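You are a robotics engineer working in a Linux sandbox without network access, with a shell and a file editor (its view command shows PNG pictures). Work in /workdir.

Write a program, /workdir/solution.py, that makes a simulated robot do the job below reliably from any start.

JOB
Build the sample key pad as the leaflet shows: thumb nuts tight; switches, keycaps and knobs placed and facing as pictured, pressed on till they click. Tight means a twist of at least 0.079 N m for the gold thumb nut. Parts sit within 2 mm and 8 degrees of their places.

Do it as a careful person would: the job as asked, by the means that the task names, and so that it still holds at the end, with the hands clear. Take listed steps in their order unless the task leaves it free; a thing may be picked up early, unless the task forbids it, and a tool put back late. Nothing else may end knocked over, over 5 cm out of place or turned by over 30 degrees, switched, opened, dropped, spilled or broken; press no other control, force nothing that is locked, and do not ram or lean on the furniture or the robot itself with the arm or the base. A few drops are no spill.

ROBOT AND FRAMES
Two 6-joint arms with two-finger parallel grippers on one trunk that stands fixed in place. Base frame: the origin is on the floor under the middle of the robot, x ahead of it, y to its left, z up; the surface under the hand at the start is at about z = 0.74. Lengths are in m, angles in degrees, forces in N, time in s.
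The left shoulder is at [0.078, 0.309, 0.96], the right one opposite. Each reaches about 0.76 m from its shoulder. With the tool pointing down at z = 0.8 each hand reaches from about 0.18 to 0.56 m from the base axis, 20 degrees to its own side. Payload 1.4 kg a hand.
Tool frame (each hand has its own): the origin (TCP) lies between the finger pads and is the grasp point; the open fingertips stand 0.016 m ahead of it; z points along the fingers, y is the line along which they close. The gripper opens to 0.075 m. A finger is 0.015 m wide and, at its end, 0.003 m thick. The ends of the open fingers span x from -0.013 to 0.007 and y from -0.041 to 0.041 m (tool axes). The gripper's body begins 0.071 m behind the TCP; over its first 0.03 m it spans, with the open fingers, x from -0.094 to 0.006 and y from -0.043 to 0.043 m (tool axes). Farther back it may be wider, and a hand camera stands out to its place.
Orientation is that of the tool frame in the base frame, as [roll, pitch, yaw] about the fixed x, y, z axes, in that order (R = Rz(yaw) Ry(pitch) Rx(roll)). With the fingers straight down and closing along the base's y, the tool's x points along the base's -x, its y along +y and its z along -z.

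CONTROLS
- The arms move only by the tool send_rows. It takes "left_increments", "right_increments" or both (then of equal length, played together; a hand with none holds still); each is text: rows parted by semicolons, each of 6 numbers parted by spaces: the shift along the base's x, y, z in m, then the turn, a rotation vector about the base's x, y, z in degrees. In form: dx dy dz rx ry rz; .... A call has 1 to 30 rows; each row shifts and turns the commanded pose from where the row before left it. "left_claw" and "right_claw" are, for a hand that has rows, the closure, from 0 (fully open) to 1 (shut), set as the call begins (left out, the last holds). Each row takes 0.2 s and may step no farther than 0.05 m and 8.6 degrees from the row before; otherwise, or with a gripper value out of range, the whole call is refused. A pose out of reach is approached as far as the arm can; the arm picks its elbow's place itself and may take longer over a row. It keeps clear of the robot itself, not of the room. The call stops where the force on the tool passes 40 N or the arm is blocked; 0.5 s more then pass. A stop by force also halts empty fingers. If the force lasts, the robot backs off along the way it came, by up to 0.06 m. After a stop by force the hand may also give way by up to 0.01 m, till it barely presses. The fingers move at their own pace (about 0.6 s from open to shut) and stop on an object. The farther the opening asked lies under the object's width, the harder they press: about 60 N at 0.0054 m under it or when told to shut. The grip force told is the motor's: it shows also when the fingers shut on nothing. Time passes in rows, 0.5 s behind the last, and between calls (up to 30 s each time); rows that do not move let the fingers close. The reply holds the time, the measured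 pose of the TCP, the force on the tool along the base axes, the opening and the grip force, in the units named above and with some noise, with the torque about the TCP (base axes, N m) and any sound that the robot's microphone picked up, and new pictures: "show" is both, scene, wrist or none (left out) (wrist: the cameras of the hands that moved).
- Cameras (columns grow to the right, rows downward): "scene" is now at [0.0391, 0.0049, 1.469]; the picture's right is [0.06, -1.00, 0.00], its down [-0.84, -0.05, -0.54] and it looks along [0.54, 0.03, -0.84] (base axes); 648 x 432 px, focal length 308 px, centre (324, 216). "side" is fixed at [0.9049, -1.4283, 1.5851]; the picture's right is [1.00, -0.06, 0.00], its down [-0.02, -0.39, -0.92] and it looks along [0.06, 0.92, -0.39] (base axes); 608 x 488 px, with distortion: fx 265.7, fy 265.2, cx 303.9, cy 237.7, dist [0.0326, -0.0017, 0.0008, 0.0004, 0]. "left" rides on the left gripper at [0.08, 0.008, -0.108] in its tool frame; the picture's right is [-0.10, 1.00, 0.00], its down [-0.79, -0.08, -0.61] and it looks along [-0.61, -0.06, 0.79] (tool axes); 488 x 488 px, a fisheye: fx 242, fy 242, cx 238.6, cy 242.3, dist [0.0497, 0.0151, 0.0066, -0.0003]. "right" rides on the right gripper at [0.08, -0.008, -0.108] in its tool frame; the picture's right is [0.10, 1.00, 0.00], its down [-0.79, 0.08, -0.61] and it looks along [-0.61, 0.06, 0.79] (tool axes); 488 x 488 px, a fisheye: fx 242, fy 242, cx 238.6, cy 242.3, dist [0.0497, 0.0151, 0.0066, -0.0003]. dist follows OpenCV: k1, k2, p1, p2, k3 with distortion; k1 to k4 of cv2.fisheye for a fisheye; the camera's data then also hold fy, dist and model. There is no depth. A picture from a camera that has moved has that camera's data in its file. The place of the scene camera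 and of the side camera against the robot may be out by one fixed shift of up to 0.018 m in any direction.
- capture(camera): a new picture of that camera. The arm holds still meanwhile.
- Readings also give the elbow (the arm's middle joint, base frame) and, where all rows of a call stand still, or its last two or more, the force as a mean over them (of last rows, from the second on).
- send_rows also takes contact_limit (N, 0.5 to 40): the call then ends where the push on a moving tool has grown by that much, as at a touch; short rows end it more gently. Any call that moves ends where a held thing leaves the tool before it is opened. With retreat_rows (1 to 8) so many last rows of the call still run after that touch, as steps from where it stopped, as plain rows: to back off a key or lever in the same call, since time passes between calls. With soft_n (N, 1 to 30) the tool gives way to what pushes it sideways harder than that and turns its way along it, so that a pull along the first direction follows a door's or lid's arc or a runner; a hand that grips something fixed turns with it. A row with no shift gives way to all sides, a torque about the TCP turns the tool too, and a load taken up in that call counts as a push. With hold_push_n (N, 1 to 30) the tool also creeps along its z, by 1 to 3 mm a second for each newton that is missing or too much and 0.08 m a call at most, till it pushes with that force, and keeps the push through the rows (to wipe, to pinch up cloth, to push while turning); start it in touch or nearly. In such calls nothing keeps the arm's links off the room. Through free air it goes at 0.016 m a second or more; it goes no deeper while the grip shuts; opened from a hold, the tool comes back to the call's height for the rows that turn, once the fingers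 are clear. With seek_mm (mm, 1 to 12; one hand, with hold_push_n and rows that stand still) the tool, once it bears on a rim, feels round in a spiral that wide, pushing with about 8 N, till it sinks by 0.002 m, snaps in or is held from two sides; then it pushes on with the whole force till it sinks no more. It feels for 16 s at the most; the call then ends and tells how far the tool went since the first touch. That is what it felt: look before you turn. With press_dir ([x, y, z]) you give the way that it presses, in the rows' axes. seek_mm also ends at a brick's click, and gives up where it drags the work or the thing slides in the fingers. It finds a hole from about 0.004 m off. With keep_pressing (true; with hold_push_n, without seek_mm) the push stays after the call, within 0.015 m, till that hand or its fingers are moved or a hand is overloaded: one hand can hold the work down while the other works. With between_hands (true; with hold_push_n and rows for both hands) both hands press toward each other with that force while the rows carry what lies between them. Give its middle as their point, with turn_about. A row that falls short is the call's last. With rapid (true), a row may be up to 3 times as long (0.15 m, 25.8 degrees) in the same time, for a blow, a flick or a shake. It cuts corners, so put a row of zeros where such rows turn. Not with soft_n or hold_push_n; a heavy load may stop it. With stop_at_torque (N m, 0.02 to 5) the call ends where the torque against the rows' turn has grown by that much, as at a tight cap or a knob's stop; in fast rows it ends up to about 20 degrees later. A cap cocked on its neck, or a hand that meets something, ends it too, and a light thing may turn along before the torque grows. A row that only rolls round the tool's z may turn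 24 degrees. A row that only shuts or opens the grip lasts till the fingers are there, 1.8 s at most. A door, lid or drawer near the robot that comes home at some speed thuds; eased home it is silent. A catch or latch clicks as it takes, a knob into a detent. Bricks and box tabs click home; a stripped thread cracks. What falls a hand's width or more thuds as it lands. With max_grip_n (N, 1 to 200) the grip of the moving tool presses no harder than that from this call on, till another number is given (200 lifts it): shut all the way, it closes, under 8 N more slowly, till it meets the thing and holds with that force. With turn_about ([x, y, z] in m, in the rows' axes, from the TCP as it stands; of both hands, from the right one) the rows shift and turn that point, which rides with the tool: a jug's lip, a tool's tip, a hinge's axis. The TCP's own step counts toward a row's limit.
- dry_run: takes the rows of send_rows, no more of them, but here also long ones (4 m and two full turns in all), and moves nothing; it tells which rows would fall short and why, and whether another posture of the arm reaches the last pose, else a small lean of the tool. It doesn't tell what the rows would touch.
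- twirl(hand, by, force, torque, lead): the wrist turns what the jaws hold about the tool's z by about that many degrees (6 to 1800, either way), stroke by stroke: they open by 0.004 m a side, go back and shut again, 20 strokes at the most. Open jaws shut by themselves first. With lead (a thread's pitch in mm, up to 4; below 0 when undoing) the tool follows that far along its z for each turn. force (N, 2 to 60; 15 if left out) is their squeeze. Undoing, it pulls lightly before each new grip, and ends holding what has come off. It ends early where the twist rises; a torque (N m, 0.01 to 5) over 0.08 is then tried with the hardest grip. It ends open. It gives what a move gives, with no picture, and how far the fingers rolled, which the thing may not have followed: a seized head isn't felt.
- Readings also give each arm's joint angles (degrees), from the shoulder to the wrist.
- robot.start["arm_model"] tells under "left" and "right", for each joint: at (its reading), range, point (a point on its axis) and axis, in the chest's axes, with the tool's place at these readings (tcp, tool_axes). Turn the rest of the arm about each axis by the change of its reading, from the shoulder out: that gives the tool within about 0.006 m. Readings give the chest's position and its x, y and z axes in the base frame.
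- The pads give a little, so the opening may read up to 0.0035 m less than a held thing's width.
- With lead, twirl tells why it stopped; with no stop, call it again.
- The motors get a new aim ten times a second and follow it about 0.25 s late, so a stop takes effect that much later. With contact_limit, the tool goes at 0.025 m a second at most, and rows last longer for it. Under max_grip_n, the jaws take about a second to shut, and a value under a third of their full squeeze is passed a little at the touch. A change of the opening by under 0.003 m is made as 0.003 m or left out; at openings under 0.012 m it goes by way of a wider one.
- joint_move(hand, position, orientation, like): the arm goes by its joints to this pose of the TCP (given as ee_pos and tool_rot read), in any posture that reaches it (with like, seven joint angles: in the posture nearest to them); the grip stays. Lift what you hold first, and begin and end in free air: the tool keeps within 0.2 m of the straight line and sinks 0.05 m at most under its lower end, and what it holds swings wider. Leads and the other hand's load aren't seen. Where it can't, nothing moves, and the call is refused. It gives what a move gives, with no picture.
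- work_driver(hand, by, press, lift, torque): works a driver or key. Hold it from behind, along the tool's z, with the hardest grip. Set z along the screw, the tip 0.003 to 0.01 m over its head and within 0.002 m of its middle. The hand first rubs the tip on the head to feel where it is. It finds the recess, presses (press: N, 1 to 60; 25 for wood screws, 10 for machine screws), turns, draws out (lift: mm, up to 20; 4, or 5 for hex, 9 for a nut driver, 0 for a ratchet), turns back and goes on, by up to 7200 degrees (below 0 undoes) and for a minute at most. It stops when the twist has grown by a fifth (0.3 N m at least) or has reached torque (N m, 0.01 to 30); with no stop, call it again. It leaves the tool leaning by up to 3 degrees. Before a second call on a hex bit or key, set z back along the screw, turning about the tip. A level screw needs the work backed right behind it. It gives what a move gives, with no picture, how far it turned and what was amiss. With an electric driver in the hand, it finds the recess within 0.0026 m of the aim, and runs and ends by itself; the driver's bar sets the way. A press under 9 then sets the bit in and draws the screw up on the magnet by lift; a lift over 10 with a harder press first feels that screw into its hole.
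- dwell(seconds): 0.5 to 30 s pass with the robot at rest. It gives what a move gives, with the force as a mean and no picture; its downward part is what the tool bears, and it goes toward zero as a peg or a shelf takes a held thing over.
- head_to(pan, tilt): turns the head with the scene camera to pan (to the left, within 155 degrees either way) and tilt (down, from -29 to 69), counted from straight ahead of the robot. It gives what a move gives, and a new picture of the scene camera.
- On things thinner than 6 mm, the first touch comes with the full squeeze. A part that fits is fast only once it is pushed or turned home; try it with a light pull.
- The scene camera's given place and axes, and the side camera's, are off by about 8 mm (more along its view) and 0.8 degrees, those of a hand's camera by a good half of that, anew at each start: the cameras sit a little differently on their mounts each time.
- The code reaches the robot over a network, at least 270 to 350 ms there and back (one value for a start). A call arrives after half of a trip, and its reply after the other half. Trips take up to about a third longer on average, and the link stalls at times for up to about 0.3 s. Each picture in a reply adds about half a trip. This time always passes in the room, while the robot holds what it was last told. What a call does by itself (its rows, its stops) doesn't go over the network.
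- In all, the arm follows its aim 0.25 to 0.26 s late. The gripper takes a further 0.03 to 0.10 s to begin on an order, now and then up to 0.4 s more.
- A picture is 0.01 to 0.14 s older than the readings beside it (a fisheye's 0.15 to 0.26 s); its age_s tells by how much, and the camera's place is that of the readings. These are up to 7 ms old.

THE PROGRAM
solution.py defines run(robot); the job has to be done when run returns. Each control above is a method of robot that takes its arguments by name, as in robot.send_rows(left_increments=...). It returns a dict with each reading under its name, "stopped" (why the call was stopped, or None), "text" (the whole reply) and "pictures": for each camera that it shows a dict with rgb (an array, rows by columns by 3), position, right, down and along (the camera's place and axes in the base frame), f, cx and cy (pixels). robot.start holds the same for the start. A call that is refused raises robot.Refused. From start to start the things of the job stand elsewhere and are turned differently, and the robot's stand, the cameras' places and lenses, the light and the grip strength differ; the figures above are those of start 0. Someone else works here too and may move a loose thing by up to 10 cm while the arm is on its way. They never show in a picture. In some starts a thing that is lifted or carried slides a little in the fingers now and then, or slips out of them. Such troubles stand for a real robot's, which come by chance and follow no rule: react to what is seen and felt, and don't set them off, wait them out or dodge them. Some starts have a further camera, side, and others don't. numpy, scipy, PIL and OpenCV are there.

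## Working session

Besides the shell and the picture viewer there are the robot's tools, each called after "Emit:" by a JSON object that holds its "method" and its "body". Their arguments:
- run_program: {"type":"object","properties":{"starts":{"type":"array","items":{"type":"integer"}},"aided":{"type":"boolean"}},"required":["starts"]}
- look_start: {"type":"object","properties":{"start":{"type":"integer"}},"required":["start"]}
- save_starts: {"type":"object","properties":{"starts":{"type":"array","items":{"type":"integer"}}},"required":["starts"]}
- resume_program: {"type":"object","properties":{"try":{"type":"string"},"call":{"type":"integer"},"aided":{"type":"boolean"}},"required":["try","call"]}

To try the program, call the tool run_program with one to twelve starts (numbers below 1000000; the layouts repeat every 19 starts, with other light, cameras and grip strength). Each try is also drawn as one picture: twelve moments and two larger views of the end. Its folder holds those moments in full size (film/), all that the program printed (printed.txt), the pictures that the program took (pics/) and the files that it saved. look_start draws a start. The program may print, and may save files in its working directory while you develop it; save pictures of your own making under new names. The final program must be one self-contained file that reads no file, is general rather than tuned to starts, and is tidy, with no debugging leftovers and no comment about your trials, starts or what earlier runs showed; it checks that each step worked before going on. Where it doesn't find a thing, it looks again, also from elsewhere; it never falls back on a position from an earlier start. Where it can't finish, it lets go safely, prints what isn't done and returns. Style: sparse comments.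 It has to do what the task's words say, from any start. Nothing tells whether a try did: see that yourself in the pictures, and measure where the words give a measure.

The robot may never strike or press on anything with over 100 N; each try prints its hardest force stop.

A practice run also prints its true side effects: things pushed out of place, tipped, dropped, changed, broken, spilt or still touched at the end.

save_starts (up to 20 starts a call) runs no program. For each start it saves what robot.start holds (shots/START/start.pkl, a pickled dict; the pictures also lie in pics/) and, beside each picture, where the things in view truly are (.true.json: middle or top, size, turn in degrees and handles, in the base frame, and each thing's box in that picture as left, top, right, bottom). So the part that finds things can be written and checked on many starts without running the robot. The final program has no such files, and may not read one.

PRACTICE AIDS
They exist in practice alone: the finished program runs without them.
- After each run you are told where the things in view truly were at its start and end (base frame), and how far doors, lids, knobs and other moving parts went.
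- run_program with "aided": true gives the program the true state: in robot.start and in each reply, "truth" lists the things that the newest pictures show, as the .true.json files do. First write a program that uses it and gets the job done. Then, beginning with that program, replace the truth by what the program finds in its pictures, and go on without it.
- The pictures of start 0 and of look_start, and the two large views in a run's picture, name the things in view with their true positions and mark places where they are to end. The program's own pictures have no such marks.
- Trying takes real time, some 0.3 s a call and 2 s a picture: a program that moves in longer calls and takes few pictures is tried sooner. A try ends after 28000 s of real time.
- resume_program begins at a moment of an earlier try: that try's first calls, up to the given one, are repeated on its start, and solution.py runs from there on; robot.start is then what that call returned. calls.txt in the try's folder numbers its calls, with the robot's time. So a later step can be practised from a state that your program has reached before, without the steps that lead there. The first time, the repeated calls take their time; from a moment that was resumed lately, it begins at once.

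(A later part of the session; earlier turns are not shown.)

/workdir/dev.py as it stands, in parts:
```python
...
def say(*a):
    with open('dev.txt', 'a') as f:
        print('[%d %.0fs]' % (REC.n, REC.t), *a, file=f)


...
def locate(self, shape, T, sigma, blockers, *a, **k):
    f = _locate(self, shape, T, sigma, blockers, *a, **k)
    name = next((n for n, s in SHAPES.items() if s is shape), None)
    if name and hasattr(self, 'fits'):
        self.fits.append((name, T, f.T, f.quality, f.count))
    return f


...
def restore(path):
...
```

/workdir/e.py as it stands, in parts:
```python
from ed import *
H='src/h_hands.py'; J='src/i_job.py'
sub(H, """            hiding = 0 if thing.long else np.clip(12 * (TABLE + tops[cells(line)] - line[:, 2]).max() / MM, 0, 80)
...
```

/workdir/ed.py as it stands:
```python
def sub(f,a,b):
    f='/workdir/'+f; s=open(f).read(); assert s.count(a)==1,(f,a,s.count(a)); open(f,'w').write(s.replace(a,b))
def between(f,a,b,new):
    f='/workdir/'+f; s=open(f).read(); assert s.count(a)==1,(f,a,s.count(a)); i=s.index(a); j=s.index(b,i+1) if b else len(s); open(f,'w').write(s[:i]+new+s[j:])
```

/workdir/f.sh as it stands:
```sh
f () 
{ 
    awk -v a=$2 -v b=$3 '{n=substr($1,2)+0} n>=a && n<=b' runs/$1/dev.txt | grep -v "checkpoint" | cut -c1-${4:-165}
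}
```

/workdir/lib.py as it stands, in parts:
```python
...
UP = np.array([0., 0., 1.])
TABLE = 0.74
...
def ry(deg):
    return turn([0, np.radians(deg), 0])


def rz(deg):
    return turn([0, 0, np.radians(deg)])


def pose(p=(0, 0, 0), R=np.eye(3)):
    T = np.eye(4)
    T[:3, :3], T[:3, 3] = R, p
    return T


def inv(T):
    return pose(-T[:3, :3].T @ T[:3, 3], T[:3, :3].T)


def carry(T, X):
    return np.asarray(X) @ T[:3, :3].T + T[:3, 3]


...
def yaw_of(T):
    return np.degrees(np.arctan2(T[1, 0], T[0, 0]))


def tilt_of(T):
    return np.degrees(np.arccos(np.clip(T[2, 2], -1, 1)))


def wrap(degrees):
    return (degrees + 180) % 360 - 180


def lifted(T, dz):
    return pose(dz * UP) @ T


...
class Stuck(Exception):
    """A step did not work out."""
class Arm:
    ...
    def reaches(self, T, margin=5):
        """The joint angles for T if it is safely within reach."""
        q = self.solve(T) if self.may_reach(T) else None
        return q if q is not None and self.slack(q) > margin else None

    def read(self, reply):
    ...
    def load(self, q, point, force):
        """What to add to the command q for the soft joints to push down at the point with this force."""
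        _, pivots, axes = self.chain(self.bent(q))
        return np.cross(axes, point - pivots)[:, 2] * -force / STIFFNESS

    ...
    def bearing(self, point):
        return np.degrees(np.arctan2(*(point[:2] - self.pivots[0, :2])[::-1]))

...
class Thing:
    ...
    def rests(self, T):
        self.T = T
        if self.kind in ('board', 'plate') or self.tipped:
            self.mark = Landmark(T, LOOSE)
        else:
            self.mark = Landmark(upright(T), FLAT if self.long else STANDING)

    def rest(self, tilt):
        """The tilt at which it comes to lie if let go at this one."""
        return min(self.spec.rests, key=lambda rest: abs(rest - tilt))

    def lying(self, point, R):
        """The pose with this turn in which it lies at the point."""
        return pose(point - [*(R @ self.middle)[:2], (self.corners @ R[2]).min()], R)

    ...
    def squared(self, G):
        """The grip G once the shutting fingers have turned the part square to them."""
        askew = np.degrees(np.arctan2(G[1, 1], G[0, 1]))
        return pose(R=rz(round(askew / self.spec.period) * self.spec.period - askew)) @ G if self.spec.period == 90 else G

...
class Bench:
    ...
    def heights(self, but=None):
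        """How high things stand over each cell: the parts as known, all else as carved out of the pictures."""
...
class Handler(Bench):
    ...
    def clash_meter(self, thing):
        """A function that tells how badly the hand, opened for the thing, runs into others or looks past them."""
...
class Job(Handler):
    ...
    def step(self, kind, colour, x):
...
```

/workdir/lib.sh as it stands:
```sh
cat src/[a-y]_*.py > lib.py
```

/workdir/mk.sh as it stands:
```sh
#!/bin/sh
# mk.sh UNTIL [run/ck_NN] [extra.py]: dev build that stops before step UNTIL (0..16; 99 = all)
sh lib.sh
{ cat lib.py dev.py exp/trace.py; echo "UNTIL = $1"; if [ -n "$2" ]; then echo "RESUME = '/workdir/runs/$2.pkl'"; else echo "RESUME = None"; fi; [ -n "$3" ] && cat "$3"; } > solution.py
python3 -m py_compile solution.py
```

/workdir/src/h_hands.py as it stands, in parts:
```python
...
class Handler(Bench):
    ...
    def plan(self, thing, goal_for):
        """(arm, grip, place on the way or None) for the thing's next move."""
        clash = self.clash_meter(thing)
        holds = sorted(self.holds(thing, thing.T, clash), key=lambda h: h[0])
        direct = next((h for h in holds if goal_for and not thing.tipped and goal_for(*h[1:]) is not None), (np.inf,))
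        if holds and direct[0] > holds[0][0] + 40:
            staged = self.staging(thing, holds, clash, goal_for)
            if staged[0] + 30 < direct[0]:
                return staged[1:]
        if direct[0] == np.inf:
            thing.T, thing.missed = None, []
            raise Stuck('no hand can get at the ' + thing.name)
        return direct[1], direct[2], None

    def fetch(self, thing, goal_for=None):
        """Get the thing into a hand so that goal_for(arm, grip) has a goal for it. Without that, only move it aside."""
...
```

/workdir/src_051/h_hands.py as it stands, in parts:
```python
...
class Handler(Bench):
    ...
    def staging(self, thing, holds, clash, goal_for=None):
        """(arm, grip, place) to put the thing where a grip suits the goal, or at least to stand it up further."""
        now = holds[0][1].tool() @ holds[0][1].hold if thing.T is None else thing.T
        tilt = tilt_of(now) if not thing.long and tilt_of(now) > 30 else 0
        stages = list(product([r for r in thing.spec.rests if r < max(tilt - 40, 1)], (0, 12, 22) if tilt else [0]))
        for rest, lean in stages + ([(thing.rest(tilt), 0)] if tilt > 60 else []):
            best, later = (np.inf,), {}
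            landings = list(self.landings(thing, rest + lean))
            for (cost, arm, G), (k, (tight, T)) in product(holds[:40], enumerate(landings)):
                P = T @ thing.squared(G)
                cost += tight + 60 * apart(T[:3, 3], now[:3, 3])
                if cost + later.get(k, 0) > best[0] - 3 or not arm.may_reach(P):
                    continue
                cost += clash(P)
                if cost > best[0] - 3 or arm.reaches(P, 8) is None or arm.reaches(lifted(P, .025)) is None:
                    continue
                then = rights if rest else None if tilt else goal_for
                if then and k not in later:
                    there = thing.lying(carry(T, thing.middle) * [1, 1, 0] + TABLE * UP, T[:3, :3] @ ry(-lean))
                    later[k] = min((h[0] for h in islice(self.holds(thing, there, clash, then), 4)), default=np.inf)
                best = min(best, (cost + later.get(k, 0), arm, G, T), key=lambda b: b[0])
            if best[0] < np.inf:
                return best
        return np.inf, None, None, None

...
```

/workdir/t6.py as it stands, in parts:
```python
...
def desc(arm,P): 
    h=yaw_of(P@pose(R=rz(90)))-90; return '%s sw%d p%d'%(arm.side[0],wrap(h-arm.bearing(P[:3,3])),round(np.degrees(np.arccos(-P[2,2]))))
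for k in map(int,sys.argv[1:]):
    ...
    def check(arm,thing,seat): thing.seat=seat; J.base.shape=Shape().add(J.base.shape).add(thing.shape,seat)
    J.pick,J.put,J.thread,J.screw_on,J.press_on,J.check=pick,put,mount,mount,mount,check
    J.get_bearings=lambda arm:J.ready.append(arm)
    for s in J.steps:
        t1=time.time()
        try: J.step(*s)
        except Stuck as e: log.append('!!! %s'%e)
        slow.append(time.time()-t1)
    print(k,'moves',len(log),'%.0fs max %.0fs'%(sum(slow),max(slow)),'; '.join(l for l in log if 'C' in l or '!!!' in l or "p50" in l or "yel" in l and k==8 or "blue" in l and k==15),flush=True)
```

```bash
cd /workdir && export OMP_NUM_THREADS=1 OPENBLAS_NUM_THREADS=1 && sed -i 's/    def check(arm,thing,seat): .*/    def check(arm,thing,seat): return None/; s/J.press_on,J.check=/J.press_on,J.misfit=/' t6.py && sed -i 's/    J.get_bearings=lambda arm:J.ready.append(arm)/    J.look=lambda *a,**k:[]\n    def prep():\n        if len(J.ready)<2 and J.home is not None: J.ready.append(J.arms[1])/; s/        try: J.step(\*s)/        try: prep(); J.step(*s)/' t6.py && ls /tmp/st*.pkl | wc -l && cat t5.py | head -20 && (timeout 500 python3 t6.py 8 9 15 0 1 2 3 4 5 6 > o1 2>&1 & timeout 500 python3 t6.py 7 10 11 12 13 14 16 17 18 > o2 2>&1; wait; cat o1 o2 | cut -c1-250)
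```

```text
19
# offline: detection + map + planning on the survey dataset
from ds import *
import sys,time
def bench(k):
    D=DS(k); J=Job(Fake(D.R.start)); J.arms[:]=[D.R.arms['left'],D.R.arms['right']]
    for t,o in zip(J.long,D.B.long): t.rests(o.mark.T); t.T=o.mark.T
    J.recalibrate=lambda *a:None
    return D,J
if __name__=='__main__':
  ims=[]
  for k in map(int,sys.argv[2:]):
    D,J=bench(k); t0=time.time()
    L=[v for v in map(D.view,D.survey) if v.arm.side=='left'][:13]
    J.survey(L); t1=time.time(); n1=sum(t.T is not None for t in J.small)
    site,bl=J.site(); H=J.heights()
    Rv=[v for v in map(D.view,D.survey) if v.arm.side=='right']
    if k!=8: J.survey(Rv)
    bad=[(t.name,None if t.T is None else t.place) for t in J.small if t.T is None or not any(apart(p[2][:3,3],t.place)<.015 and p[0] in t.name for p in D.parts)]
    print(k,len(L),len(Rv),'left found',n1,'%.0fs %.0fs'%(t1-t0,time.time()-t1),'bad',bad,'site',site[:2,3],round(yaw_of(site)),[t.name for t in bl],flush=True)
    im=cv2.applyColorMap((np.sqrt(H/.08).clip(0,1)*255).astype(np.uint8),cv2.COLORMAP_VIRIDIS); cv2.polylines(im,[grid_hull(carry(site,J.base.corners))],True,(0,0,255)); im=np.ascontiguousarray(im[::-1,::-1][:,30:480]); cv2.putText(im,str(k),(5,20),0,.7,(0,0,0),2); ims.append(cv2.resize(im,None,fx=.75,fy=.75,interpolation=cv2.INTER_AREA))
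Traceback (most recent call last):
  File "/workdir/t6.py", line 10, in <module>
    J.map([v for v in map(D.view,D.survey) if k!=8 or v.arm.side=='left'])
                      ~~~^^^^^^^^^^^^^^^^^
  File "/workdir/ds.py", line 24, in view
    return s.R.view(n,False)
           ~~~~~~~~^^^^^^^^^
  File "/workdir/dv.py", line 37, in view
    v=A.snap(); v.n=n; v.fits=e['fits']; return v
  File "/workdir/lib.py", line 702, in snap
    reply = self.robot.capture(camera=self.side)
  File "/workdir/dv.py", line 36, in <lambda>
    A.robot.capture=lambda camera:{'pictures':{camera:picture(s.run,[x['n'] for x in s.views].index(n)-len(s.views),camera)}}
                                                      ~~~~~~~^^^^^^^^^^^^^^^^^^^^^^^^^^^^^^^^^^^^^^^^^^^^^^^^^^^^^^^^^^^^^^
  File "/workdir/dv.py", line 21, in picture
    fs=sorted({int(f.split('_')[0]) for f in os.listdir(f'runs/{run}/pics')}); fs=[f for f in fs if f>0]; n=fs[k]
                                             ~~~~~~~~~~^^^^^^^^^^^^^^^^^^^^
FileNotFoundError: [Errno 2] No such file or directory: 'runs/030_start27/pics'
7 moves 22 10s max 1s 
10 moves 19 9s max 1s plate:l sw72 p10 C37
11 moves 19 9s max 1s plate:l sw80 p1 C32
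12 moves 22 11s max 2s plate:l sw-92 p15 C98
Traceback (most recent call last):
  File "/workdir/t6.py", line 10, in <module>
    J.map([v for v in map(D.view,D.survey) if k!=8 or v.arm.side=='left'])
                      ~~~^^^^^^^^^^^^^^^^^
  File "/workdir/ds.py", line 24, in view
    return s.R.view(n,False)
           ~~~~~~~~^^^^^^^^^
  File "/workdir/dv.py", line 37, in view
    v=A.snap(); v.n=n; v.fits=e['fits']; return v
  File "/workdir/lib.py", line 702, in snap
    reply = self.robot.capture(camera=self.side)
  File "/workdir/dv.py", line 36, in <lambda>
    A.robot.capture=lambda camera:{'pictures':{camera:picture(s.run,[x['n'] for x in s.views].index(n)-len(s.views),camera)}}
                                                      ~~~~~~~^^^^^^^^^^^^^^^^^^^^^^^^^^^^^^^^^^^^^^^^^^^^^^^^^^^^^^^^^^^^^^
  File "/workdir/dv.py", line 21, in picture
    fs=sorted({int(f.split('_')[0]) for f in os.listdir(f'runs/{run}/pics')}); fs=[f for f in fs if f>0]; n=fs[k]
                                             ~~~~~~~~~~^^^^^^^^^^^^^^^^^^^^
FileNotFoundError: [Errno 2] No such file or directory: 'runs/030_start32/pics'
```

```bash
cd /workdir && export OMP_NUM_THREADS=1 OPENBLAS_NUM_THREADS=1 && du -sh runs; ls runs/049_start95/pics | wc -l; cat > t10.py <<'EOF'
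# offline planner test from checkpoints: t10.py run/ck ...
import sys,time
from lib import *
exec(open('dev.py').read())
class R0: n=0;t=0;truth=None
REC=R0()
def desc(arm,P):
    h=yaw_of(P@pose(R=rz(90)))-90; return '%s sw%d p%d'%(arm.side[0],wrap(h-arm.bearing(P[:3,3])),round(np.degrees(np.arccos(-P[2,2]))))
def test(ck,extra=None):
    J=restore('runs/%s.pkl'%ck); log=[]; slow=[0]
    if extra: extra(J)
    def pick(arm,thing,G):
        P=thing.T@G; c=J.clash_meter(thing)(P); log.append('%s%s:%s%s'%(thing.name[:7] if thing.kind not in('nut','knob') else thing.kind,' T%d'%tilt_of(thing.T) if thing.tipped else '',desc(arm,P),' C%d'%c if c>25 else ''))
        J.heights(); arm.held,arm.hold,thing.T=thing,inv(thing.squared(G)),None; return True
    def put(arm,T):
        t=arm.held; arm.held=None; log[-1]+='>(%.2f,%.2f) %s'%(*T[:2,3],desc(arm,T@inv(arm.hold)))
        t.rests(t.lying(carry(T,t.middle)*[1,1,0]+TABLE*UP,rz(yaw_of(T@pose(R=rz(90)))-90)@ry(t.rest(tilt_of(T)))))
    def mount(arm,seat): arm.held=None
    def search(t,*a): raise Stuck('unknown '+t.name)
    J.pick,J.put,J.thread,J.screw_on,J.press_on,J.misfit,J.search=pick,put,mount,mount,mount,lambda *a:None,search
    for s in J.steps:
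        t1=time.time()
        try: J.step(*s)
        except Stuck as e: log.append('!!! %s'%e)
        slow.append(time.time()-t1)
    print(ck,'moves',len(log),'%.0fs max %.0fs'%(sum(slow),max(slow)),'; '.join(l for l in log if ' C' in l or '!!!' in l or "p5" in l or ' T' in l),flush=True)
if __name__=='__main__':
    for ck in sys.argv[1:]: test(ck)
EOF
(timeout 550 python3 t10.py $(ls -d runs/049_* | sed 's/runs.//; s/$/\/ck_02/') > o1 2>&1 & timeout 550 python3 t10.py $(ls -d runs/051_* | sed 's/runs.//; s/$/\/ck_02/') > o2 2>&1; wait; cat o1 o2 | cut -c1-200)
```

```text
6.3G	runs
380
049_start100/ck_02 moves 18 8s max 1s 
049_start102/ck_02 moves 20 9s max 1s red swi:l sw-1 p0 C39
049_start103/ck_02 moves 15 7s max 2s plate:l sw54 p1 C25; !!! unknown yellow switch
049_start105/ck_02 moves 17 9s max 1s plate:l sw72 p10 C40
049_start107/ck_02 moves 18 8s max 1s plate:l sw-92 p15 C99
049_start110/ck_02 moves 17 8s max 2s plate:l sw-84 p16 C117; !!! unknown blue switch
049_start112/ck_02 moves 18 10s max 2s plate:l sw-87 p21 C127
049_start113/ck_02 moves 16 7s max 1s plate:l sw-80 p10 C53
049_start95/ck_02 moves 20 9s max 2s plate:l sw-87 p7 C44
049_start96/ck_02 moves 13 6s max 1s plate:l sw-97 p1 C103
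049_start97/ck_02 moves 20 10s max 2s 
049_start98/ck_02 moves 20 10s max 2s 
051_start102/ck_02 moves 20 9s max 1s red swi:l sw0 p0 C32
051_start118/ck_02 moves 17 8s max 1s 
051_start120/ck_02 moves 16 9s max 2s plate:l sw-84 p1 C37
051_start121/ck_02 moves 20 9s max 1s red swi:l sw-1 p0 C30
051_start122/ck_02 moves 15 7s max 2s !!! unknown yellow switch
051_start123/ck_02 moves 16 9s max 1s 
051_start124/ck_02 moves 17 9s max 1s plate:l sw72 p10 C43
051_start125/ck_02 moves 16 8s max 1s plate:l sw80 p1 C33
051_start127/ck_02 moves 18 9s max 1s plate:l sw89 p1 C25
051_start128/ck_02 moves 17 9s max 3s plate:l sw-107 p1 C98
051_start130/ck_02 moves 17 8s max 1s plate:l sw-97 p1 C33; white c:r sw10 p53>(0.49,-0.14) r sw10 p53
051_start141/ck_02 moves 15 7s max 2s !!! unknown yellow switch
```

```bash
cd /workdir && export OMP_NUM_THREADS=1 OPENBLAS_NUM_THREADS=1 && cat > e1.py <<'EOF'
from t10 import *
def setter(name,p,yaw,tilt,only=True):
    def f(J):
        t=next(t for t in J.small if t.name==name and t.seat is None)
        t.rests(t.lying(np.r_[p,TABLE],rz(yaw)@ry(tilt)))
        J.steps=[s for s in J.steps if (s[0],s[1])==(t.kind,t.colour)][:1]
        for o in J.small:
            if o is not t and o.name==name: o.T=None
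        print(name,np.round(p,2),yaw,tilt,end=' ')
    return f
if sys.argv[1]=='a':
    for yaw in (0,90,180,270,200): test('051_start122/ck_08',setter('yellow switch',[.384,-.055],yaw,145))
    for yaw in (0,90,180): test('051_start122/ck_08',setter('yellow switch',[.64,-.1],yaw,145))
else:
    rng=np.random.default_rng(1)
    for k in range(12):
        name,tilt=[('white cap',180),('white cap',90),('silver knob',90),('silver knob',180),('yellow switch',76),('yellow switch',90)][k%6]
        test('051_start122/ck_08',setter(name,[rng.uniform(.375,.42) if k<6 else rng.uniform(.25,.29),rng.uniform(-.12,.12)],int(rng.uniform(0,360)),tilt))
EOF
(timeout 550 python3 e1.py a > o1 2>&1 & timeout 550 python3 e1.py b > o2 2>&1; wait; cat o1 o2 | sed 's/051_start122.ck_08//' | cut -c1-330)
```

```text
yellow switch [ 0.38 -0.06] 0 145 Traceback (most recent call last):
  File "/workdir/e1.py", line 12, in <module>
    for yaw in (0,90,180,270,200): test('',setter('yellow switch',[.384,-.055],yaw,145))
                                   ~~~~^^^^^^^^^^^^^^^^^^^^^^^^^^^^^^^^^^^^^^^^^^^^^^^^^^^^^^^^^^^^^^^^^^^
  File "/workdir/t10.py", line 23, in test
    try: J.step(*s)
         ~~~~~~^^^^
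  File "/workdir/lib.py", line 1716, in step
    arm, seat = self.fetch(thing, self.goal_finder(thing, seat))
                ~~~~~~~~~~^^^^^^^^^^^^^^^^^^^^^^^^^^^^^^^^^^^^^^
  File "/workdir/lib.py", line 1528, in fetch
    arm, G, landing = self.plan(thing, goal_for)
                      ~~~~~~~~~^^^^^^^^^^^^^^^^^
  File "/workdir/lib.py", line 1515, in plan
    staged = self.staging(thing, holds, clash, goal_for)
  File "/workdir/lib.py", line 1491, in staging
    for rest, lean in stages + [(thing.rest(tilt), 0)] * (tilt > 60):
                               ~~~~~~~~~~~~~~~~~~~~~~~~^~~~~~~~~~~~~
TypeError: can't multiply sequence by non-int of type 'numpy.bool'
white cap [0.4  0.11] 51 180 Traceback (most recent call last):
  File "/workdir/e1.py", line 18, in <module>
    test('',setter(name,[rng.uniform(.375,.42) if k<6 else rng.uniform(.25,.29),rng.uniform(-.12,.12)],int(rng.uniform(0,360)),tilt))
    ~~~~^^^^^^^^^^^^^^^^^^^^^^^^^^^^^^^^^^^^^^^^^^^^^^^^^^^^^^^^^^^^^^^^^^^^^^^^^^^^^^^^^^^^^^^^^^^^^^^^^^^^^^^^^^^^^^^^^^^^^^^^^^^^^^^^^^^^^^^^^^^^^^^
  File "/workdir/t10.py", line 23, in test
    try: J.step(*s)
         ~~~~~~^^^^
  File "/workdir/lib.py", line 1716, in step
    arm, seat = self.fetch(thing, self.goal_finder(thing, seat))
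                ~~~~~~~~~~^^^^^^^^^^^^^^^^^^^^^^^^^^^^^^^^^^^^^^
  File "/workdir/lib.py", line 1528, in fetch
    arm, G, landing = self.plan(thing, goal_for)
                      ~~~~~~~~~^^^^^^^^^^^^^^^^^
  File "/workdir/lib.py", line 1515, in plan
    staged = self.staging(thing, holds, clash, goal_for)
  File "/workdir/lib.py", line 1491, in staging
    for rest, lean in stages + [(thing.rest(tilt), 0)] * (tilt > 60):
                               ~~~~~~~~~~~~~~~~~~~~~~~~^~~~~~~~~~~~~
TypeError: can't multiply sequence by non-int of type 'numpy.bool'
```

```bash
cd /workdir && export OMP_NUM_THREADS=1 OPENBLAS_NUM_THREADS=1 && python3 - <<'EOF'
from ed import *
sub('src/h_hands.py',"stages + [(thing.rest(tilt), 0)] * (tilt > 60):","stages + ([(thing.rest(tilt), 0)] if tilt > 60 else []):")
EOF
sh lib.sh; (timeout 550 python3 e1.py a > o1 2>&1 & timeout 550 python3 e1.py b > o2 2>&1; wait; cat o1 o2 | sed 's/051_start122.ck_08//; s/yellow  T/T/g;s/white c T/T/g' | cut -c1-300); grep -n "\] \* " src/*.py | cut -c1-150
```

```text
yellow switch [ 0.38 -0.06] 0 145  moves 3 3s max 3s T145:l sw47 p15>(0.36,-0.23) l sw-29 p48; T90:r sw-99 p30>(0.36,-0.24) r sw49 p48
yellow switch [ 0.38 -0.06] 90 145  moves 3 3s max 3s T145:l sw-42 p15 C27>(0.44,0.15) l sw-98 p28; T90:l sw79 p30>(0.45,0.15) l sw21 p48
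yellow switch [ 0.38 -0.06] 180 145  moves 3 3s max 3s T145:r sw-37 p30>(0.44,-0.15) r sw98 p25; T90:r sw-79 p30>(0.45,-0.15) r sw-21 p48
yellow switch [ 0.38 -0.06] 270 145  moves 3 2s max 2s T145:r sw53 p42>(0.48,-0.03) r sw86 p27; T76:r sw-92 p15>(0.48,-0.03) r sw27 p49
yellow switch [ 0.38 -0.06] 200 145  moves 3 2s max 2s T145:l sw-111 p15>(0.35,-0.24) l sw31 p54; T76:r sw-40 p30>(0.36,-0.24) r sw49 p46
yellow switch [ 0.64 -0.1 ] 0 145  moves 4 3s max 3s T145:r sw-19 p42>(0.48,-0.03) r sw-32 p42; T145:r sw-32 p15>(0.45,-0.16) r sw70 p48; T90:r sw68 p30>(0.45,-0.15) r sw-21 p48
yellow switch [ 0.64 -0.1 ] 90 145  moves 1 0s max 0s !!! no hand can get at the yellow switch
yellow switch [ 0.64 -0.1 ] 180 145  moves 3 2s max 2s T145:r sw-19 p42>(0.48,-0.03) r sw86 p27; T76:r sw-92 p15>(0.48,-0.03) r sw27 p49
white cap [0.4  0.11] 51 180  moves 4 2s max 2s T180:l sw79 p30>(0.45,0.15) l sw82 p48; T90:l sw79 p30>(0.45,0.15) l sw21 p48
white cap [ 0.42 -0.05] 152 90  moves 2 1s max 1s T90:l sw16 p42 C49>(0.48,-0.03) l sw-111 p26
silver knob [ 0.41 -0.02] 197 90  moves 2 2s max 2s knob T90:l sw59 p42 C62>(0.48,-0.03) l sw-111 p26
silver knob [0.38 0.06] 193 180  moves 4 4s max 4s knob T180:l sw50 p15>(0.45,0.15) l sw-99 p15; knob T180:l sw79 p30>(0.44,0.15) l sw81 p48; knob T90:l sw79 p30>(0.45,0.15) l sw21 p48
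yellow switch [0.39 0.07] 109 76  moves 2 1s max 1s T76:l sw-36 p49 C57>(0.48,-0.03) l sw-111 p27
yellow switch [ 0.4  -0.09] 145 90  moves 2 1s max 1s T90:r sw111 p30>(0.45,-0.15) r sw-21 p48
white cap [ 0.26 -0.06] 270 180  moves 1 0s max 0s !!! no hand can get at the white cap
white cap [ 0.26 -0.  ] 353 90  moves 2 1s max 1s T90:l sw48 p15>(0.45,-0.15) l sw49 p53
silver knob [0.29 0.05] 194 90  moves 3 2s max 2s knob T90:l sw60 p15 C151>(0.44,0.15) l sw-98 p15; knob T90:l sw79 p30>(0.45,0.15) l sw21 p48
silver knob [ 0.26 -0.08] 349 180  moves 3 2s max 2s knob T180:r sw-57 p15>(0.36,-0.23) r sw-72 p53; knob T90:r sw-70 p30>(0.36,-0.24) r sw49 p48
yellow switch [ 0.27 -0.09] 224 76  moves 3 1s max 1s T76:l sw-74 p30>(0.44,-0.15) l sw-10 p30; T76:r sw-79 p30>(0.45,-0.15) r sw-21 p46
yellow switch [0.28 0.03] 330 90  moves 2 1s max 1s T90:l sw20 p15 C114>(0.45,-0.15) l sw49 p53
src/b_shapes.py:39:        V = [np.c_[ring, np.full(len(ring), z)] * MM for z, ring in rings]
src/b_shapes.py:57:        v = np.c_[outline, np.full(len(outline), z)] * MM
src/c_view.py:72:        return self.centre + self.f * X[..., :2] * (self.stretch(np.arctan2(r, X[..., 2])) / r)[..., None]
src/c_view.py:103:        return uv, unit(d[0])[:, ::-1] * [-1, 1], d[1:].transpose(1, 2, 0)
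src/c_view.py:107:        line = uv[:, None] + steps[:, None] * normal[:, None]
src/c_view.py:108:        side = (normal[:, ::-1] * [-1, 1])[:, None]
src/c_view.py:111:        strength = slope[:, 1:-1] * 130 / GAMMA / (profile[:, 2:-2].max(2).clip(0) + .1) ** (1 - 1 / GAMMA)
src/c_view.py:116:        weight = peak[row, j] * np.clip((strength[row, j] - 3) / 10, 0, 1)
src/d_arm.py:10:CAL_SIGMA = np.r_[np.radians([1.5, 1.5, 2, 4, 2, 2.5]), np.radians([3, 3, 5]), [3 * MM] * 3, np.radians([.5] * 3)]
src/d_arm.py:46:            R = R @ turn(self.axes[j] * (q[j] - self.home[j]))
src/d_arm.py:56:        return q + self.cal[:6] + np.r_[0, self.cal[6:9] * (self.levers(q) if levers is None else levers), 0, 0]
src/d_arm.py:105:            np.hypot(*wrist[:2]) < .615 and unit(wrist[:2]) @ unit(T[1::-1, 1] * [1, -1]) > -.8
src/d_arm.py:209:        return np.cross(axes, point - pivots)[:, 2] * -force / STIFFNESS
src/d_arm.py:214:        goal = self.q + dq + LAG * [0, 1, 1, 0, 0, 0] * np.sign(dq)
src/d_arm.py:231:        self.send([self.q] * wait + commands, **options)
src/d_arm.py:257:        self.send([self.q] * 2, claw=width, max_grip_n=force)
src/e_world.py:41:            sigma = np.concatenate([CAL_SIGMA] * 2 + [m.sigma for m in marks])
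src/e_world.py:49:                J = np.c_[by_joint, by_joint[:, 1:4] * levers,
src/f_plan.py:61:        P = (V[a] + np.linspace(0, 1, 9)[:, None, None] * (V[b] - V[a])).reshape(-1, 3)
src/f_plan.py:76:        self.bench = np.median(rgb[self.seen], 0) if self.seen.any() else np.float32([130] * 3)
src/f_things.py:10:FACE = np.stack(np.meshgrid(*[np.linspace(-5.5, 5.5, 23)] * 2), -1)
src/f_things.py:183:                low -= min(R[2, 0] * corner for corner in (4.5 * MM, -7.3 * MM))
src/f_things.py:184:                tip = middle + [x * MM, 0, 0] + R[:, 2] * (low - middle[2]) / R[2, 2]
src/g_bench.py:270:            sigma = np.r_[[sigma[0]] * 3, [sigma[5]] * 3]
src/h_hands.py:7:SIGHT = np.linspace([2, 0, 9], [80, 0, -108], 20)[2:17] * MM  # from a part in the fingers to the camera
src/h_hands.py:127:            thing.decoys += [thing.place] * any(apart(thing.place, M[:3, 3]) < .01 for M in thing.missed)
src/i_job.py:195:            felt = pose(ray / ray[2] * self.misjudged * MM) @ self.base.T
src/i_job.py:210:        roll = turn(rz(arm.bearing(T[:3, 3]))[:, 0] * np.radians(2))
src/i_job.py:215:        T = target @ pose([shift[0] * MM, shift[1] * MM, rim * MM], rz(shift[2]))
src/i_job.py:257:        shy = axes[:, 0] * (kind == 'cap')  # away from the cap before it
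src/i_job.py:261:            aim = hole.likeliest() + .3 * shy if level else axes[:, 1] * mate.aside + 1.8 * shy
src/i_job.py:343:        arm.send([arm.solve(pose(axis, rz(last)) @ pose(-axis) @ start, arm.q)] * 2)
```

```bash
cd /workdir && . ./f.sh; grep -n "stopped\|force" runs/051_start125/dev.txt | cut -c1-250; grep -v "held q\|    pad\|    try" runs/051_start124/dev.txt | awk '/STEP switch brown/,/STEP switch blue/' | cut -c1-140;  grep -v "held q\|    pad\|    try" runs/051_start128/dev.txt | awk '/STEP switch blue/,/STEP switch yellow/' | cut -c1-140
```

```text
52:[146 307s]    >> send_rows stopped in row 12 (left hand): the held thing left the tool; the commanded pose is now the measured one
53:[147 308s]   STUCK the left arm was stopped on its way
285:[427 950s]    >> send_rows stopped in row 13 (right hand): the held thing left the tool; the commanded pose is now the measured one
286:[428 951s]   STUCK the right arm was stopped on its way
296:[442 979s]    >> send_rows stopped in row 20 (right hand): the held thing left the tool; the commanded pose is now the measured one
297:[443 980s]   STUCK the right arm was stopped on its way
464:[644 1395s]    >> send_rows stopped in row 4 (right hand): the force on the tool passed its limit at 40 N (the readings are from after the stop); the commanded pose is now the measured one
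465:[645 1396s]   STUCK the right arm was stopped on its way
[288 666s] === STEP switch brown -38.95
[288 666s] plan brown switch tilt 0 right at [ 483. -178.  761.] swing 1 tilt 0 clash 0 direct
[290 671s]   confirm brown switch True pics 1 q 0.62 moved [-0.7 -2.1  0.4  0.  -0.1 -1.2]
[294 678s]   grip miss [ 0.   0.7 -0.5] q 0.53 floor -2.2 tip 3.7
[297 682s]   grip True w 14.6 off [-1.1 -0.   0.6 -0.   0.  -0.2]
[299 687s]   sight  vis 18.7 layer [-0.1 -0.1  0.2] part [ 1.9 -1.9 18.7 -0.3  0.9  0.5]
[300 691s]   peck aim [0. 4. 0.] landed [-0.5  4.3  0. ] over rim 0.6 Fz 7.2
[301 691s]   sight T vis 5.7 layer [-0.5  0.1  0.1] part [-0.5  4.2  4.  -0.3  0.7 -0.3]
[302 695s]    >> send_rows heard: snap
[302 695s]   peck aim [ 0.1 -0.1  0. ] landed [ 0.1  0.2 -0.1] over rim -4.8 Fz 4.4
[305 699s] checkpoint 07
[305 699s] === STEP switch blue -19.9
[337 755s] === STEP switch blue -19.9
[337 755s] plan blue switch tilt 0 left at [300. 167. 762.] swing 36 tilt 0 clash 0 direct
[339 760s]   confirm blue switch True pics 1 q 0.61 moved [ 1.7 -0.7 -0.5  0.1  0.1  0.8]
[343 768s]   grip miss [-0.4 -0.  -0.1] q 0.60 floor 2.1 tip 7.7
[346 771s]   grip True w 14.6 off [-0.4 -0.2  0.1  0.  -0.3  0.3]
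[348 778s]   sight  vis 14.4 layer [-0.2 -0.1  0.1] part [-3.4 -0.7 14.4 -0.2  2.2  2. ]
[349 782s]   peck aim [0. 4. 0.] landed [ 0.6  2.9 -0.2] over rim -0.5 Fz 6.3
[350 782s]   sight T vis 3.5 layer [ 0.1 -0.2 -0.1] part [ 1.8  1.6  4.  -0.1 -1.  -0.7]
[351 786s]   peck aim [-0.2  4.3  0. ] landed [ 0.6  3.5 -0.3] over rim 0.2 Fz 7.1
[352 786s]   sight T vis 3.6 layer [ 0.1 -0.1  0. ] part [ 0.6  3.4  4.   0.2 -0.1 -0.4]
[353 790s]   peck aim [-0.4  0.5  0. ] landed [-1.3 -0.8 -0.1] over rim -0.0 Fz 7.3
[354 790s]   sight T vis 3.8 layer [ 0.1 -0.2 -0.1] part [-1.3 -1.1  4.1 -0.4  1.   0.7]
[355 794s]   peck aim [0.5 1.  0. ] landed [ 0.2 -1.8 -0.3] over rim 0.1 Fz 7.5
[356 794s]   sight T vis 3.5 layer [ 0.2 -0.1 -0.2] part [ 0.5 -1.7  3.9 -0.1 -0.9 -0.6]
[357 798s]   peck aim [0.4 2.1 0. ] landed [1.  0.9 0. ] over rim -0.8 Fz 7.2
[358 800s]   press 11 Fz 11.8 moved [-1.7 -0.5 -4.5]
[359 800s]   sight T vis -1.4 layer [ 0.3 -0.3 -0.2] part [ 0.1 -0.  -1.  -0.7  0.2  0.5]
[360 803s]   press 11 Fz 13.7 moved [-0.4 -0.3 -0.3]
[361 805s]   press 18 Fz 19.0 moved [-0.3 -0.  -1. ]
[362 807s]   press 24 Fz 25.6 moved [-0.9 -1.  -0.7]
[363 809s]   press 5 Fz 8.6 moved [1.6 0.9 2.7]
[364 809s]   sight  vis -0.3 layer [-0.1 -0.2 -0.1] part [-0.3  0.4  0.  -0.3  0.7 -0.7]
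[366 813s]    >> send_rows heard: snap
[367 814s] checkpoint 08
[367 814s] === STEP switch yellow -0.8499999999999943
```

```bash
cd /workdir && . ./f.sh; f 051_start125 632 660 150 | grep -v "held q\|    pad"; cat > e1.py <<'EOF'
import pickle,numpy as np
np.set_printoptions(precision=4,suppress=True)
start,log,views=pickle.load(open('runs/051_start125/log.pkl','rb'))
for n,name,kw,r in log:
    if 641<=n<=646 and 'right_ee_pos' in r:
        rows=np.array([[float(v) for v in x.split()] for x in kw['right_increments'].split(';')]) if 'right_increments' in kw else np.zeros((1,6))
        print(n,name,r['right_ee_pos'],r['right_ft_force'],r['right_width'],np.round(r['right_joint angles']),len(rows))
        if n==644: print(rows)
EOF
python3 e1.py
```

```text
[637 1383s]   found silver knob [ 0.39 -0.28  0.75] tilt 0 [([0.335, 0.039, 0.773], -66.0, 0), ([0.399, -0.287, 0.748], -27.0, 0)]
[637 1383s] plan silver knob tilt 0 right at [ 393. -282.  757.] swing -2 tilt 0 clash 0 direct
[640 1387s]   confirm silver knob True pics 2 q 0.43 moved [ 0.4 -0.3  0.1  0.   0.1  1.8]
[642 1392s]     try q 0.58 arm [0.8 0.5 0.8] fit [ 0.4 -0.1  0.1]
[642 1392s]   grip miss [1.3 0.5 0.8] q 0.58 floor -1.4 tip -1.4
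[644 1395s]    >> send_rows stopped in row 4 (right hand): the force on the tool passed its limit at 40 N (the readings are from after the stop); the 
[645 1396s]   STUCK the right arm was stopped on its way
[645 1396s]   SEARCH silver knob
[651 1403s]   found silver knob [ 0.39 -0.28  0.75] tilt 0 [([0.335, 0.039, 0.773], -66.0, 0), ([0.398, -0.287, 0.748], -15.0, 0)]
[651 1403s] === STEP knob silver 56
[651 1403s] plan silver knob tilt 0 right at [ 393. -283.  757.] swing -19 tilt 0 clash 0 direct
[653 1407s]   confirm silver knob True pics 1 q 0.46 moved [-0.2  0.5  0.   0.1  0.1  0.5]
[655 1410s]     try q 0.60 arm [1.3 0.1 0.8] fit [ 0.3  0.1 -0. ]
[655 1410s]   grip miss [1.6 0.1 0.8] q 0.60 floor -1.3 tip -1.3
[658 1414s]   grip True w 16.8 off [-1.5 -0.1 -0.7  0.  -0.1  0. ]
[660 1421s]   sight  vis 24.8 layer [-0.5 -0.1 -0. ] part [ 0.5  1.1 24.8  0.   0.3  0.1]
641 send_rows [0.3984, -0.2863, 0.7548] [0.0, -0.5, 5.5] 0.0304 [  2.  40.   0. 105.  35.  90.   2.] 10
643 send_rows [0.3984, -0.2869, 0.7555] [0.1, -0.1, -0.2] 0.0168 [  2.  40.   0. 105.  35.  90.   2.] 2
644 send_rows [0.3975, -0.2866, 0.7738] [-0.9, 0.3, 0.1] 0.0171 [  2.  38.   0. 104.  38.  90.   2.] 4
[[ 0.0036 -0.0005  0.0124  0.15   -0.75    0.02  ]
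 [-0.0001  0.      0.0074  0.     -0.01    0.    ]
 [-0.0001  0.      0.0074  0.      0.      0.    ]
 [-0.      0.      0.      0.      0.      0.    ]]
645 joint_move [0.3977, -0.2868, 0.7739] [-0.4, -0.2, -0.9] 0.0 [  2.  38.   0. 104.  38.  90.   2.] 1
646 send_rows [0.4371, -0.2791, 0.8532] [-1.1, 0.1, -0.3] 0.0748 [ 3. 36.  0. 86. 57. 90.  3.] 8
```

```bash
cd /workdir && grep -h "has been moved" runs/04[3-9]*/dev.txt runs/05*/dev.txt | wc -l; grep "has been moved" runs/04[3-9]*/dev.txt runs/05*/dev.txt | cut -c1-70 | head -5; cat > e1.py <<'EOF'
# things that moved while not handled, by the truth in the logs
import pickle,glob,numpy as np
for d in sorted(glob.glob('runs/04[369]_*')+glob.glob('runs/051_*')):
    try: start,log,views=pickle.load(open(d+'/log.pkl','rb'))
    except Exception: continue
    last={};out=[];hands=[];grip=False
    for n,name,kw,r in log:
        if 'left_ee_pos' in r:
            hands.append((n,np.array([r['left_ee_pos'],r['right_ee_pos']])))
        for t in r.get('truth') or []:
            if t['name'].startswith(('gold','plain')): continue
            p=np.array(t['centre'])
            if t['name'] in last:
                m,q=last[t['name']]
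                if np.linalg.norm(p-q)>.012:
                    H=[h for k,h in hands if k>=m-1]
                    near=min([np.linalg.norm(h-q,axis=1).min() for h in H],default=9)
                    if near>(.04 if 'pad' not in t['name'] and 'plate' not in t['name'] else .07) and q[2]<.765 and abs(p[2]-q[2])<.012: out.append('%s@%d-%d %.0fmm'%(t['name'],m,n,np.linalg.norm(p-q)*1000))
            last[t['name']]=n,p
    if out: print(d[5:],out)
EOF
python3 e1.py
```

```text
8
runs/049_start102/dev.txt:[236 525s]   STUCK the base has been moved
runs/049_start102/dev.txt:[261 572s]   STUCK the base has been moved
runs/049_start102/dev.txt:[285 612s]   STUCK the base has been moved
runs/049_start102/dev.txt:[309 651s]   STUCK the base has been moved
runs/049_start102/dev.txt:[337 696s]   STUCK the base has been moved
043_start65 ['yellow key switch@55-56 91mm', 'orange pause keycap@77-78 68mm']
043_start69 ['white back keycap@295-296 74mm']
046_start86 ['grey skip keycap@408-409 18mm']
046_start90 ['grey skip keycap@66-67 56mm']
049_start102 ['white back keycap@67-68 62mm']
049_start112 ['red key switch@34-35 70mm']
051_start118 ['yellow key switch@125-158 89mm']
051_start120 ['green play keycap@417-418 98mm']
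051_start121 ['key pad board@25-26 53mm', 'key pad board@26-27 27mm', 'key pad board@27-28 16mm']
051_start123 ['key pad base@254-255 28mm', 'switch plate@254-255 28mm', 'key pad base@255-256 54mm', 'key pad base@259-260 94mm', 'switch plate@259-260 94mm', 'brown key switch@259-260 32mm', 'yellow key switch@259-260 17mm', 'red key switch@269-270 22mm', 'brown key switch@269-270 19mm', 'key pad base@274-275 61mm', 'red key switch@274-275 73mm', 'key pad base@284-285 20mm', 'red key switch@284-285 32mm', 'key pad base@289-290 25mm', 'red key switch@289-290 24mm', 'key pad base@294-295 18mm', 'red key switch@294-295 31mm', 'red key switch@298-299 27mm']
```

```bash
cd /workdir && cat > e.py <<'EOF'
from ed import *
H='src/h_hands.py'
sub(H, """        clash = self.clash_meter(thing)
        holds = sorted(""", """        clash = self.clash_meter(thing)
        if thing.tipped and tilt_of(thing.T) > 160:  # on its head, it can be rolled over any of its sides
            thing.rests(min((thing.T @ pose(R=rz(a)) for a in range(0, 180, max(thing.spec.period, 45))),
                            key=lambda T: min((h[0] for h in self.holds(thing, T, clash)), default=np.inf)))
        holds = sorted(""")
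EOF
python3 e.py; cat > exp/shove.py <<'EOF'

_step = Job.step
SHOVED = []


def step(self, kind, colour, x):
    if (kind, colour) == SHOVE_AT and not SHOVED:
        SHOVED.append(1)
        old = self.base.T, self.base.mark
        site = pose(SHOVE[:3]) @ old[0] @ pose(R=rz(SHOVE[3]))

        def goal_for(arm, G):
            return site if all(arm.reaches(lifted(site @ G, dz)) is not None for dz in (0, .03)) else None
        self.put(*self.fetch(self.base, goal_for))
        self.base.T, self.base.mark = old
        say('SHOVED')
    _step(self, kind, colour, x)


Job.step = step
SHOVE_AT, SHOVE = ('cap', 'green'), [.05, .075, 0, 20]
EOF
sh mk.sh 12 051_start122/ck_08 exp/shove.py
```

```text
(no output)
```

Emit:
{"method": "resume_program", "body": {"try": "051_start122", "call": 347, "aided": true}}

```text
start 122: the program ran to its end; ended at 1108 s after 137 calls; force stops 0; side effects: none; picture: runs/052_start122/film.png
truly, at the start (base frame, m): key pad base middle [0.435, 0.22, 0.755], turned 152.0 degrees; key pad board middle [0.413, 0.471, 0.76], turned 90.0 degrees; switch plate middle [0.522, 0.456, 0.758], turned -106.0 degrees; gold thumb nut middle [0.314, 0.15, 0.747], turned -112.0 degrees; plain silver knob middle [0.59, 0.312, 0.748], turned 174.0 degrees; gold thumb nut middle [0.344, -0.066, 0.747], turned 173.0 degrees; plain silver knob middle [0.622, 0.094, 0.748], turned 5.0 degrees; red key switch middle [0.543, 0.12, 0.748], turned -37.0 degrees; brown key switch middle [0.428, 0.328, 0.748], turned 112.0 degrees; blue key switch middle [0.561, -0.135, 0.748], turned -147.0 degrees; yellow key switch middle [0.384, -0.055, 0.747], turned -89.0 degrees; white back keycap middle [0.475, -0.104, 0.745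], turned -24.0 degrees; green play keycap middle [0.359, 0.056, 0.745], turned 114.0 degrees; orange pause keycap middle [0.484, 0.066, 0.745], turned -14.0 degrees; grey skip keycap middle [0.578, 0.253, 0.745], turned -161.0 degrees; battery cover middle [0.445, -0.515, 0.82], turned -90.0 degrees
truly, at the end (base frame, m): key pad base middle [0.33, -0.003, 0.755], turned 88.0 degrees; key pad board middle [0.331, -0.004, 0.766], turned 88.0 degrees; switch plate middle [0.33, -0.004, 0.76], turned 88.0 degrees; gold thumb nut middle [0.333, 0.082, 0.77], turned -67.0 degrees; plain silver knob middle [0.59, 0.312, 0.748], turned 174.0 degrees; gold thumb nut middle [0.327, -0.088, 0.77], turned -18.0 degrees; plain silver knob middle [0.622, 0.094, 0.748], turned 5.0 degrees; red key switch middle [0.328, -0.062, 0.766], turned -2.0 degrees; blue key switch middle [0.33, -0.024, 0.766], turned 177.0 degrees; yellow key switch middle [0.33, -0.005, 0.766], turned 177.0 degrees; white back keycap middle [0.328, -0.062, 0.775], turned 87.0 degrees; green play keycap middle [0.329, -0.043, 0.775], turned 88.0 degrees; orange pause keycap middle [0.33, -0.024, 0.775], turned -92.0 degrees; grey skip keycap middle [0.578, 0.253, 0.745], turned -161.0 degrees; battery cover middle [0.445, -0.515, 0.82], turned -90.0 degrees; red thumb nut middle [0.445, -0.572, 0.842], turned -90.0 degrees
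calls 484 pictures 53 sim 1107.9 MB 159 cpu 29 real 387
```

```bash
cd /workdir && . ./f.sh; f 052_start122 347 484 160 | grep -v "held q\|    pad\|    try\|sight\|press\|peck" | head -60; tail -c 600 solution.py
```

```text
[347 0s] === STEP switch yellow -0.8499999999999943
[347 0s]   SEARCH yellow switch
[371 857s]   found yellow switch [ 0.38 -0.05  0.75] tilt 139 [([0.384, -0.055, 0.747], -89.0, 145)]
[371 857s] plan yellow switch tilt 139 right at [375. -47. 758.] swing -34 tilt 15 clash 0 via right at [ 446. -147.  757.] swing 96 tilt 22
[374 866s]   confirm yellow switch True pics 2 q 0.64 moved [-0.6 -3.6 -0.3  7.3  5.6 -6. ]
[374 866s] plan yellow switch tilt 144 right at [375. -43. 758.] swing -34 tilt 14 clash 0 via right at [ 444. -147.  756.] swing 102 tilt 28
[376 872s]   confirm yellow switch True pics 1 q 0.62 moved [-0.4  0.2  0.4 -2.8 -0.3 -1.7]
[378 875s]   grip miss [0.4 1.1 0.5] q 0.66 floor -0.5 tip -0.6
[381 879s]   grip True w 14.9 off [ 0.5  0.1 -1.   1.8  0.1 -0.5]
[389 894s]   confirm yellow switch True pics 2 q 0.85 moved [-1.3 -0.5 -1.2 -2.9  5.3 -2.2]
[389 894s]   put yellow switch [ 0.8 -0.7 -1.9 -2.6 -6.7 -2.5]
[389 894s] plan yellow switch tilt 95 right at [ 451. -157.  757.] swing -77 tilt 29 clash 0 via right at [ 440. -152.  757.] swing -19 tilt 53
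[392 907s]   confirm yellow switch True pics 1 q 0.79 moved [ 0.4  0.8 -1.2  0.9 -0.8  3.3]
[394 911s]   grip miss [ 0.9 -0.2 -0.4] q 0.56 floor 0.1 tip 0.2
[397 915s]   grip True w 14.9 off [-0.3 -0.3 -0.7 -0.1 -1.4  0.3]
[405 929s]   confirm yellow switch True pics 2 q 0.73 moved [-3.1 -0.8 -0.6  0.  -0.2 -0.3]
[405 929s]   put yellow switch [ -1.5  -2.1  -2.4   0.1 -12.2  -0.5]
[405 929s] plan yellow switch tilt 0 right at [ 446. -154.  761.] swing -21 tilt 0 clash 0 direct
[407 937s]   confirm yellow switch True pics 1 q 0.59 moved [ 2.5 -0.1  0.5  0.  -0.   1. ]
[411 944s]   grip miss [ 0.8 -1.   0.1] q 0.59 floor -1.0 tip 4.3
[414 948s]   grip True w 14.2 off [-1.2  0.2  0.1  0.   0.4 -0.5]
[422 969s]    >> send_rows heard: snap
[425 975s] === STEP cap white -58.0
[425 975s] plan white cap tilt 0 right at [470. -91. 757.] swing -49 tilt 0 clash 0 direct
[427 982s]   confirm white cap True pics 1 q 0.68 moved [ 1.3 -0.7  0.2 -0.   0.3  0.8]
[429 986s]   grip miss [ 1.6 -0.1  0.8] q 0.50 floor -1.4 tip -1.4
[432 989s]   grip True w 16.8 off [-2.1 -0.  -0.3  0.4  1.   0.5]
[438 1008s]    >> send_rows heard: snap
[441 1013s] plan base tilt 0 right at [321.   8. 757.] swing 40 tilt 0 clash 0 direct
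[443 1016s]   ERROR Traceback (most recent call last):
[443 1016s] === STEP cap green -38.95
[443 1016s] plan green cap tilt 0 left at [485.  20. 756.] swing -84 tilt 0 clash 0 direct
[446 1031s]   confirm green cap True pics 1 q 0.80 moved [-1.1 -1.5  0.6  0.2  0.   0.1]
[448 1035s]   grip miss [-0.1 -0.1  0.8] q 0.57 floor -0.7 tip -0.6
[451 1039s]   grip True w 16.8 off [-0.6 -0.  -0.6  0.1  0.5  0.5]
[459 1058s]    >> send_rows heard: snap
[462 1064s] === STEP cap orange -19.9
[462 1064s] plan orange cap tilt 0 left at [474.  79. 757.] swing 16 tilt 0 clash 0 direct
[464 1069s]   confirm orange cap True pics 1 q 0.74 moved [ 1.5  0.6 -0.1 -0.   0.3  0. ]
[470 1079s]   grip miss [ 0.2 -0.7  0.6] q 0.73 floor -0.8 tip -0.6
[473 1083s]   grip True w 16.8 off [-0.3  0.2 -0.7  0.1  1.2 -0.2]
[481 1103s]    >> send_rows heard: snap
ep = Job.step
SHOVED = []


def step(self, kind, colour, x):
    if (kind, colour) == SHOVE_AT and not SHOVED:
        SHOVED.append(1)
        old = self.base.T, self.base.mark
        site = pose(SHOVE[:3]) @ old[0] @ pose(R=rz(SHOVE[3]))

        def goal_for(arm, G):
            return site if all(arm.reaches(lifted(site @ G, dz)) is not None for dz in (0, .03)) else None
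        self.put(*self.fetch(self.base, goal_for))
        self.base.T, self.base.mark = old
        say('SHOVED')
    _step(self, kind, colour, x)


Job.step = step
SHOVE_AT, SHOVE = ('cap', 'green'), [.05, .075, 0, 20]
```

```bash
cd /workdir && grep -A22 "ERROR" runs/052_start122/dev.txt | cut -c1-150 | tail -14; grep "checkpoint" runs/052_start122/dev.txt
```

```text
       ~~~~~~~~~^^^^^^^^^^^^^^^
  File "solution.py", line 2174, in new
    r = old(self, *a, **k)
  File "solution.py", line 1546, in pick
    if not self.confirm(arm, thing):
           ~~~~~~~~~~~~^^^^^^^^^^^^
  File "solution.py", line 2176, in new
    after(self, r, b, *a, **k)
    ~~~~~^^^^^^^^^^^^^^^^^^^^^
  File "solution.py", line 2197, in <lambda>
    trace(Job, 'confirm', lambda s, r, b, arm, t: say('  confirm', t.name, r, 'pics', REC.n - b[1], 'q %.2f' % VIEWS[-1]['fits'][-1][3], 'moved', mmde
                                                                                                               ~~~~~~~~~~~~~~~~~^^^^
IndexError: list index out of range

[347 0s] checkpoint 08
[425 975s] checkpoint 09
[441 1013s] checkpoint 10
[462 1064s] checkpoint 11
[484 1108s] checkpoint 12
```

```bash
cd /workdir && sed -i "s/    name = next((n for n, s in SHAPES.items() if s is shape), None)/    name = next((n for n, s in SHAPES.items() if s is shape), 'pad' if len(shape.solids) > 9 else None)/" dev.py && sh mk.sh 12 051_start122/ck_08 exp/shove.py
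```

```text
(no output)
```

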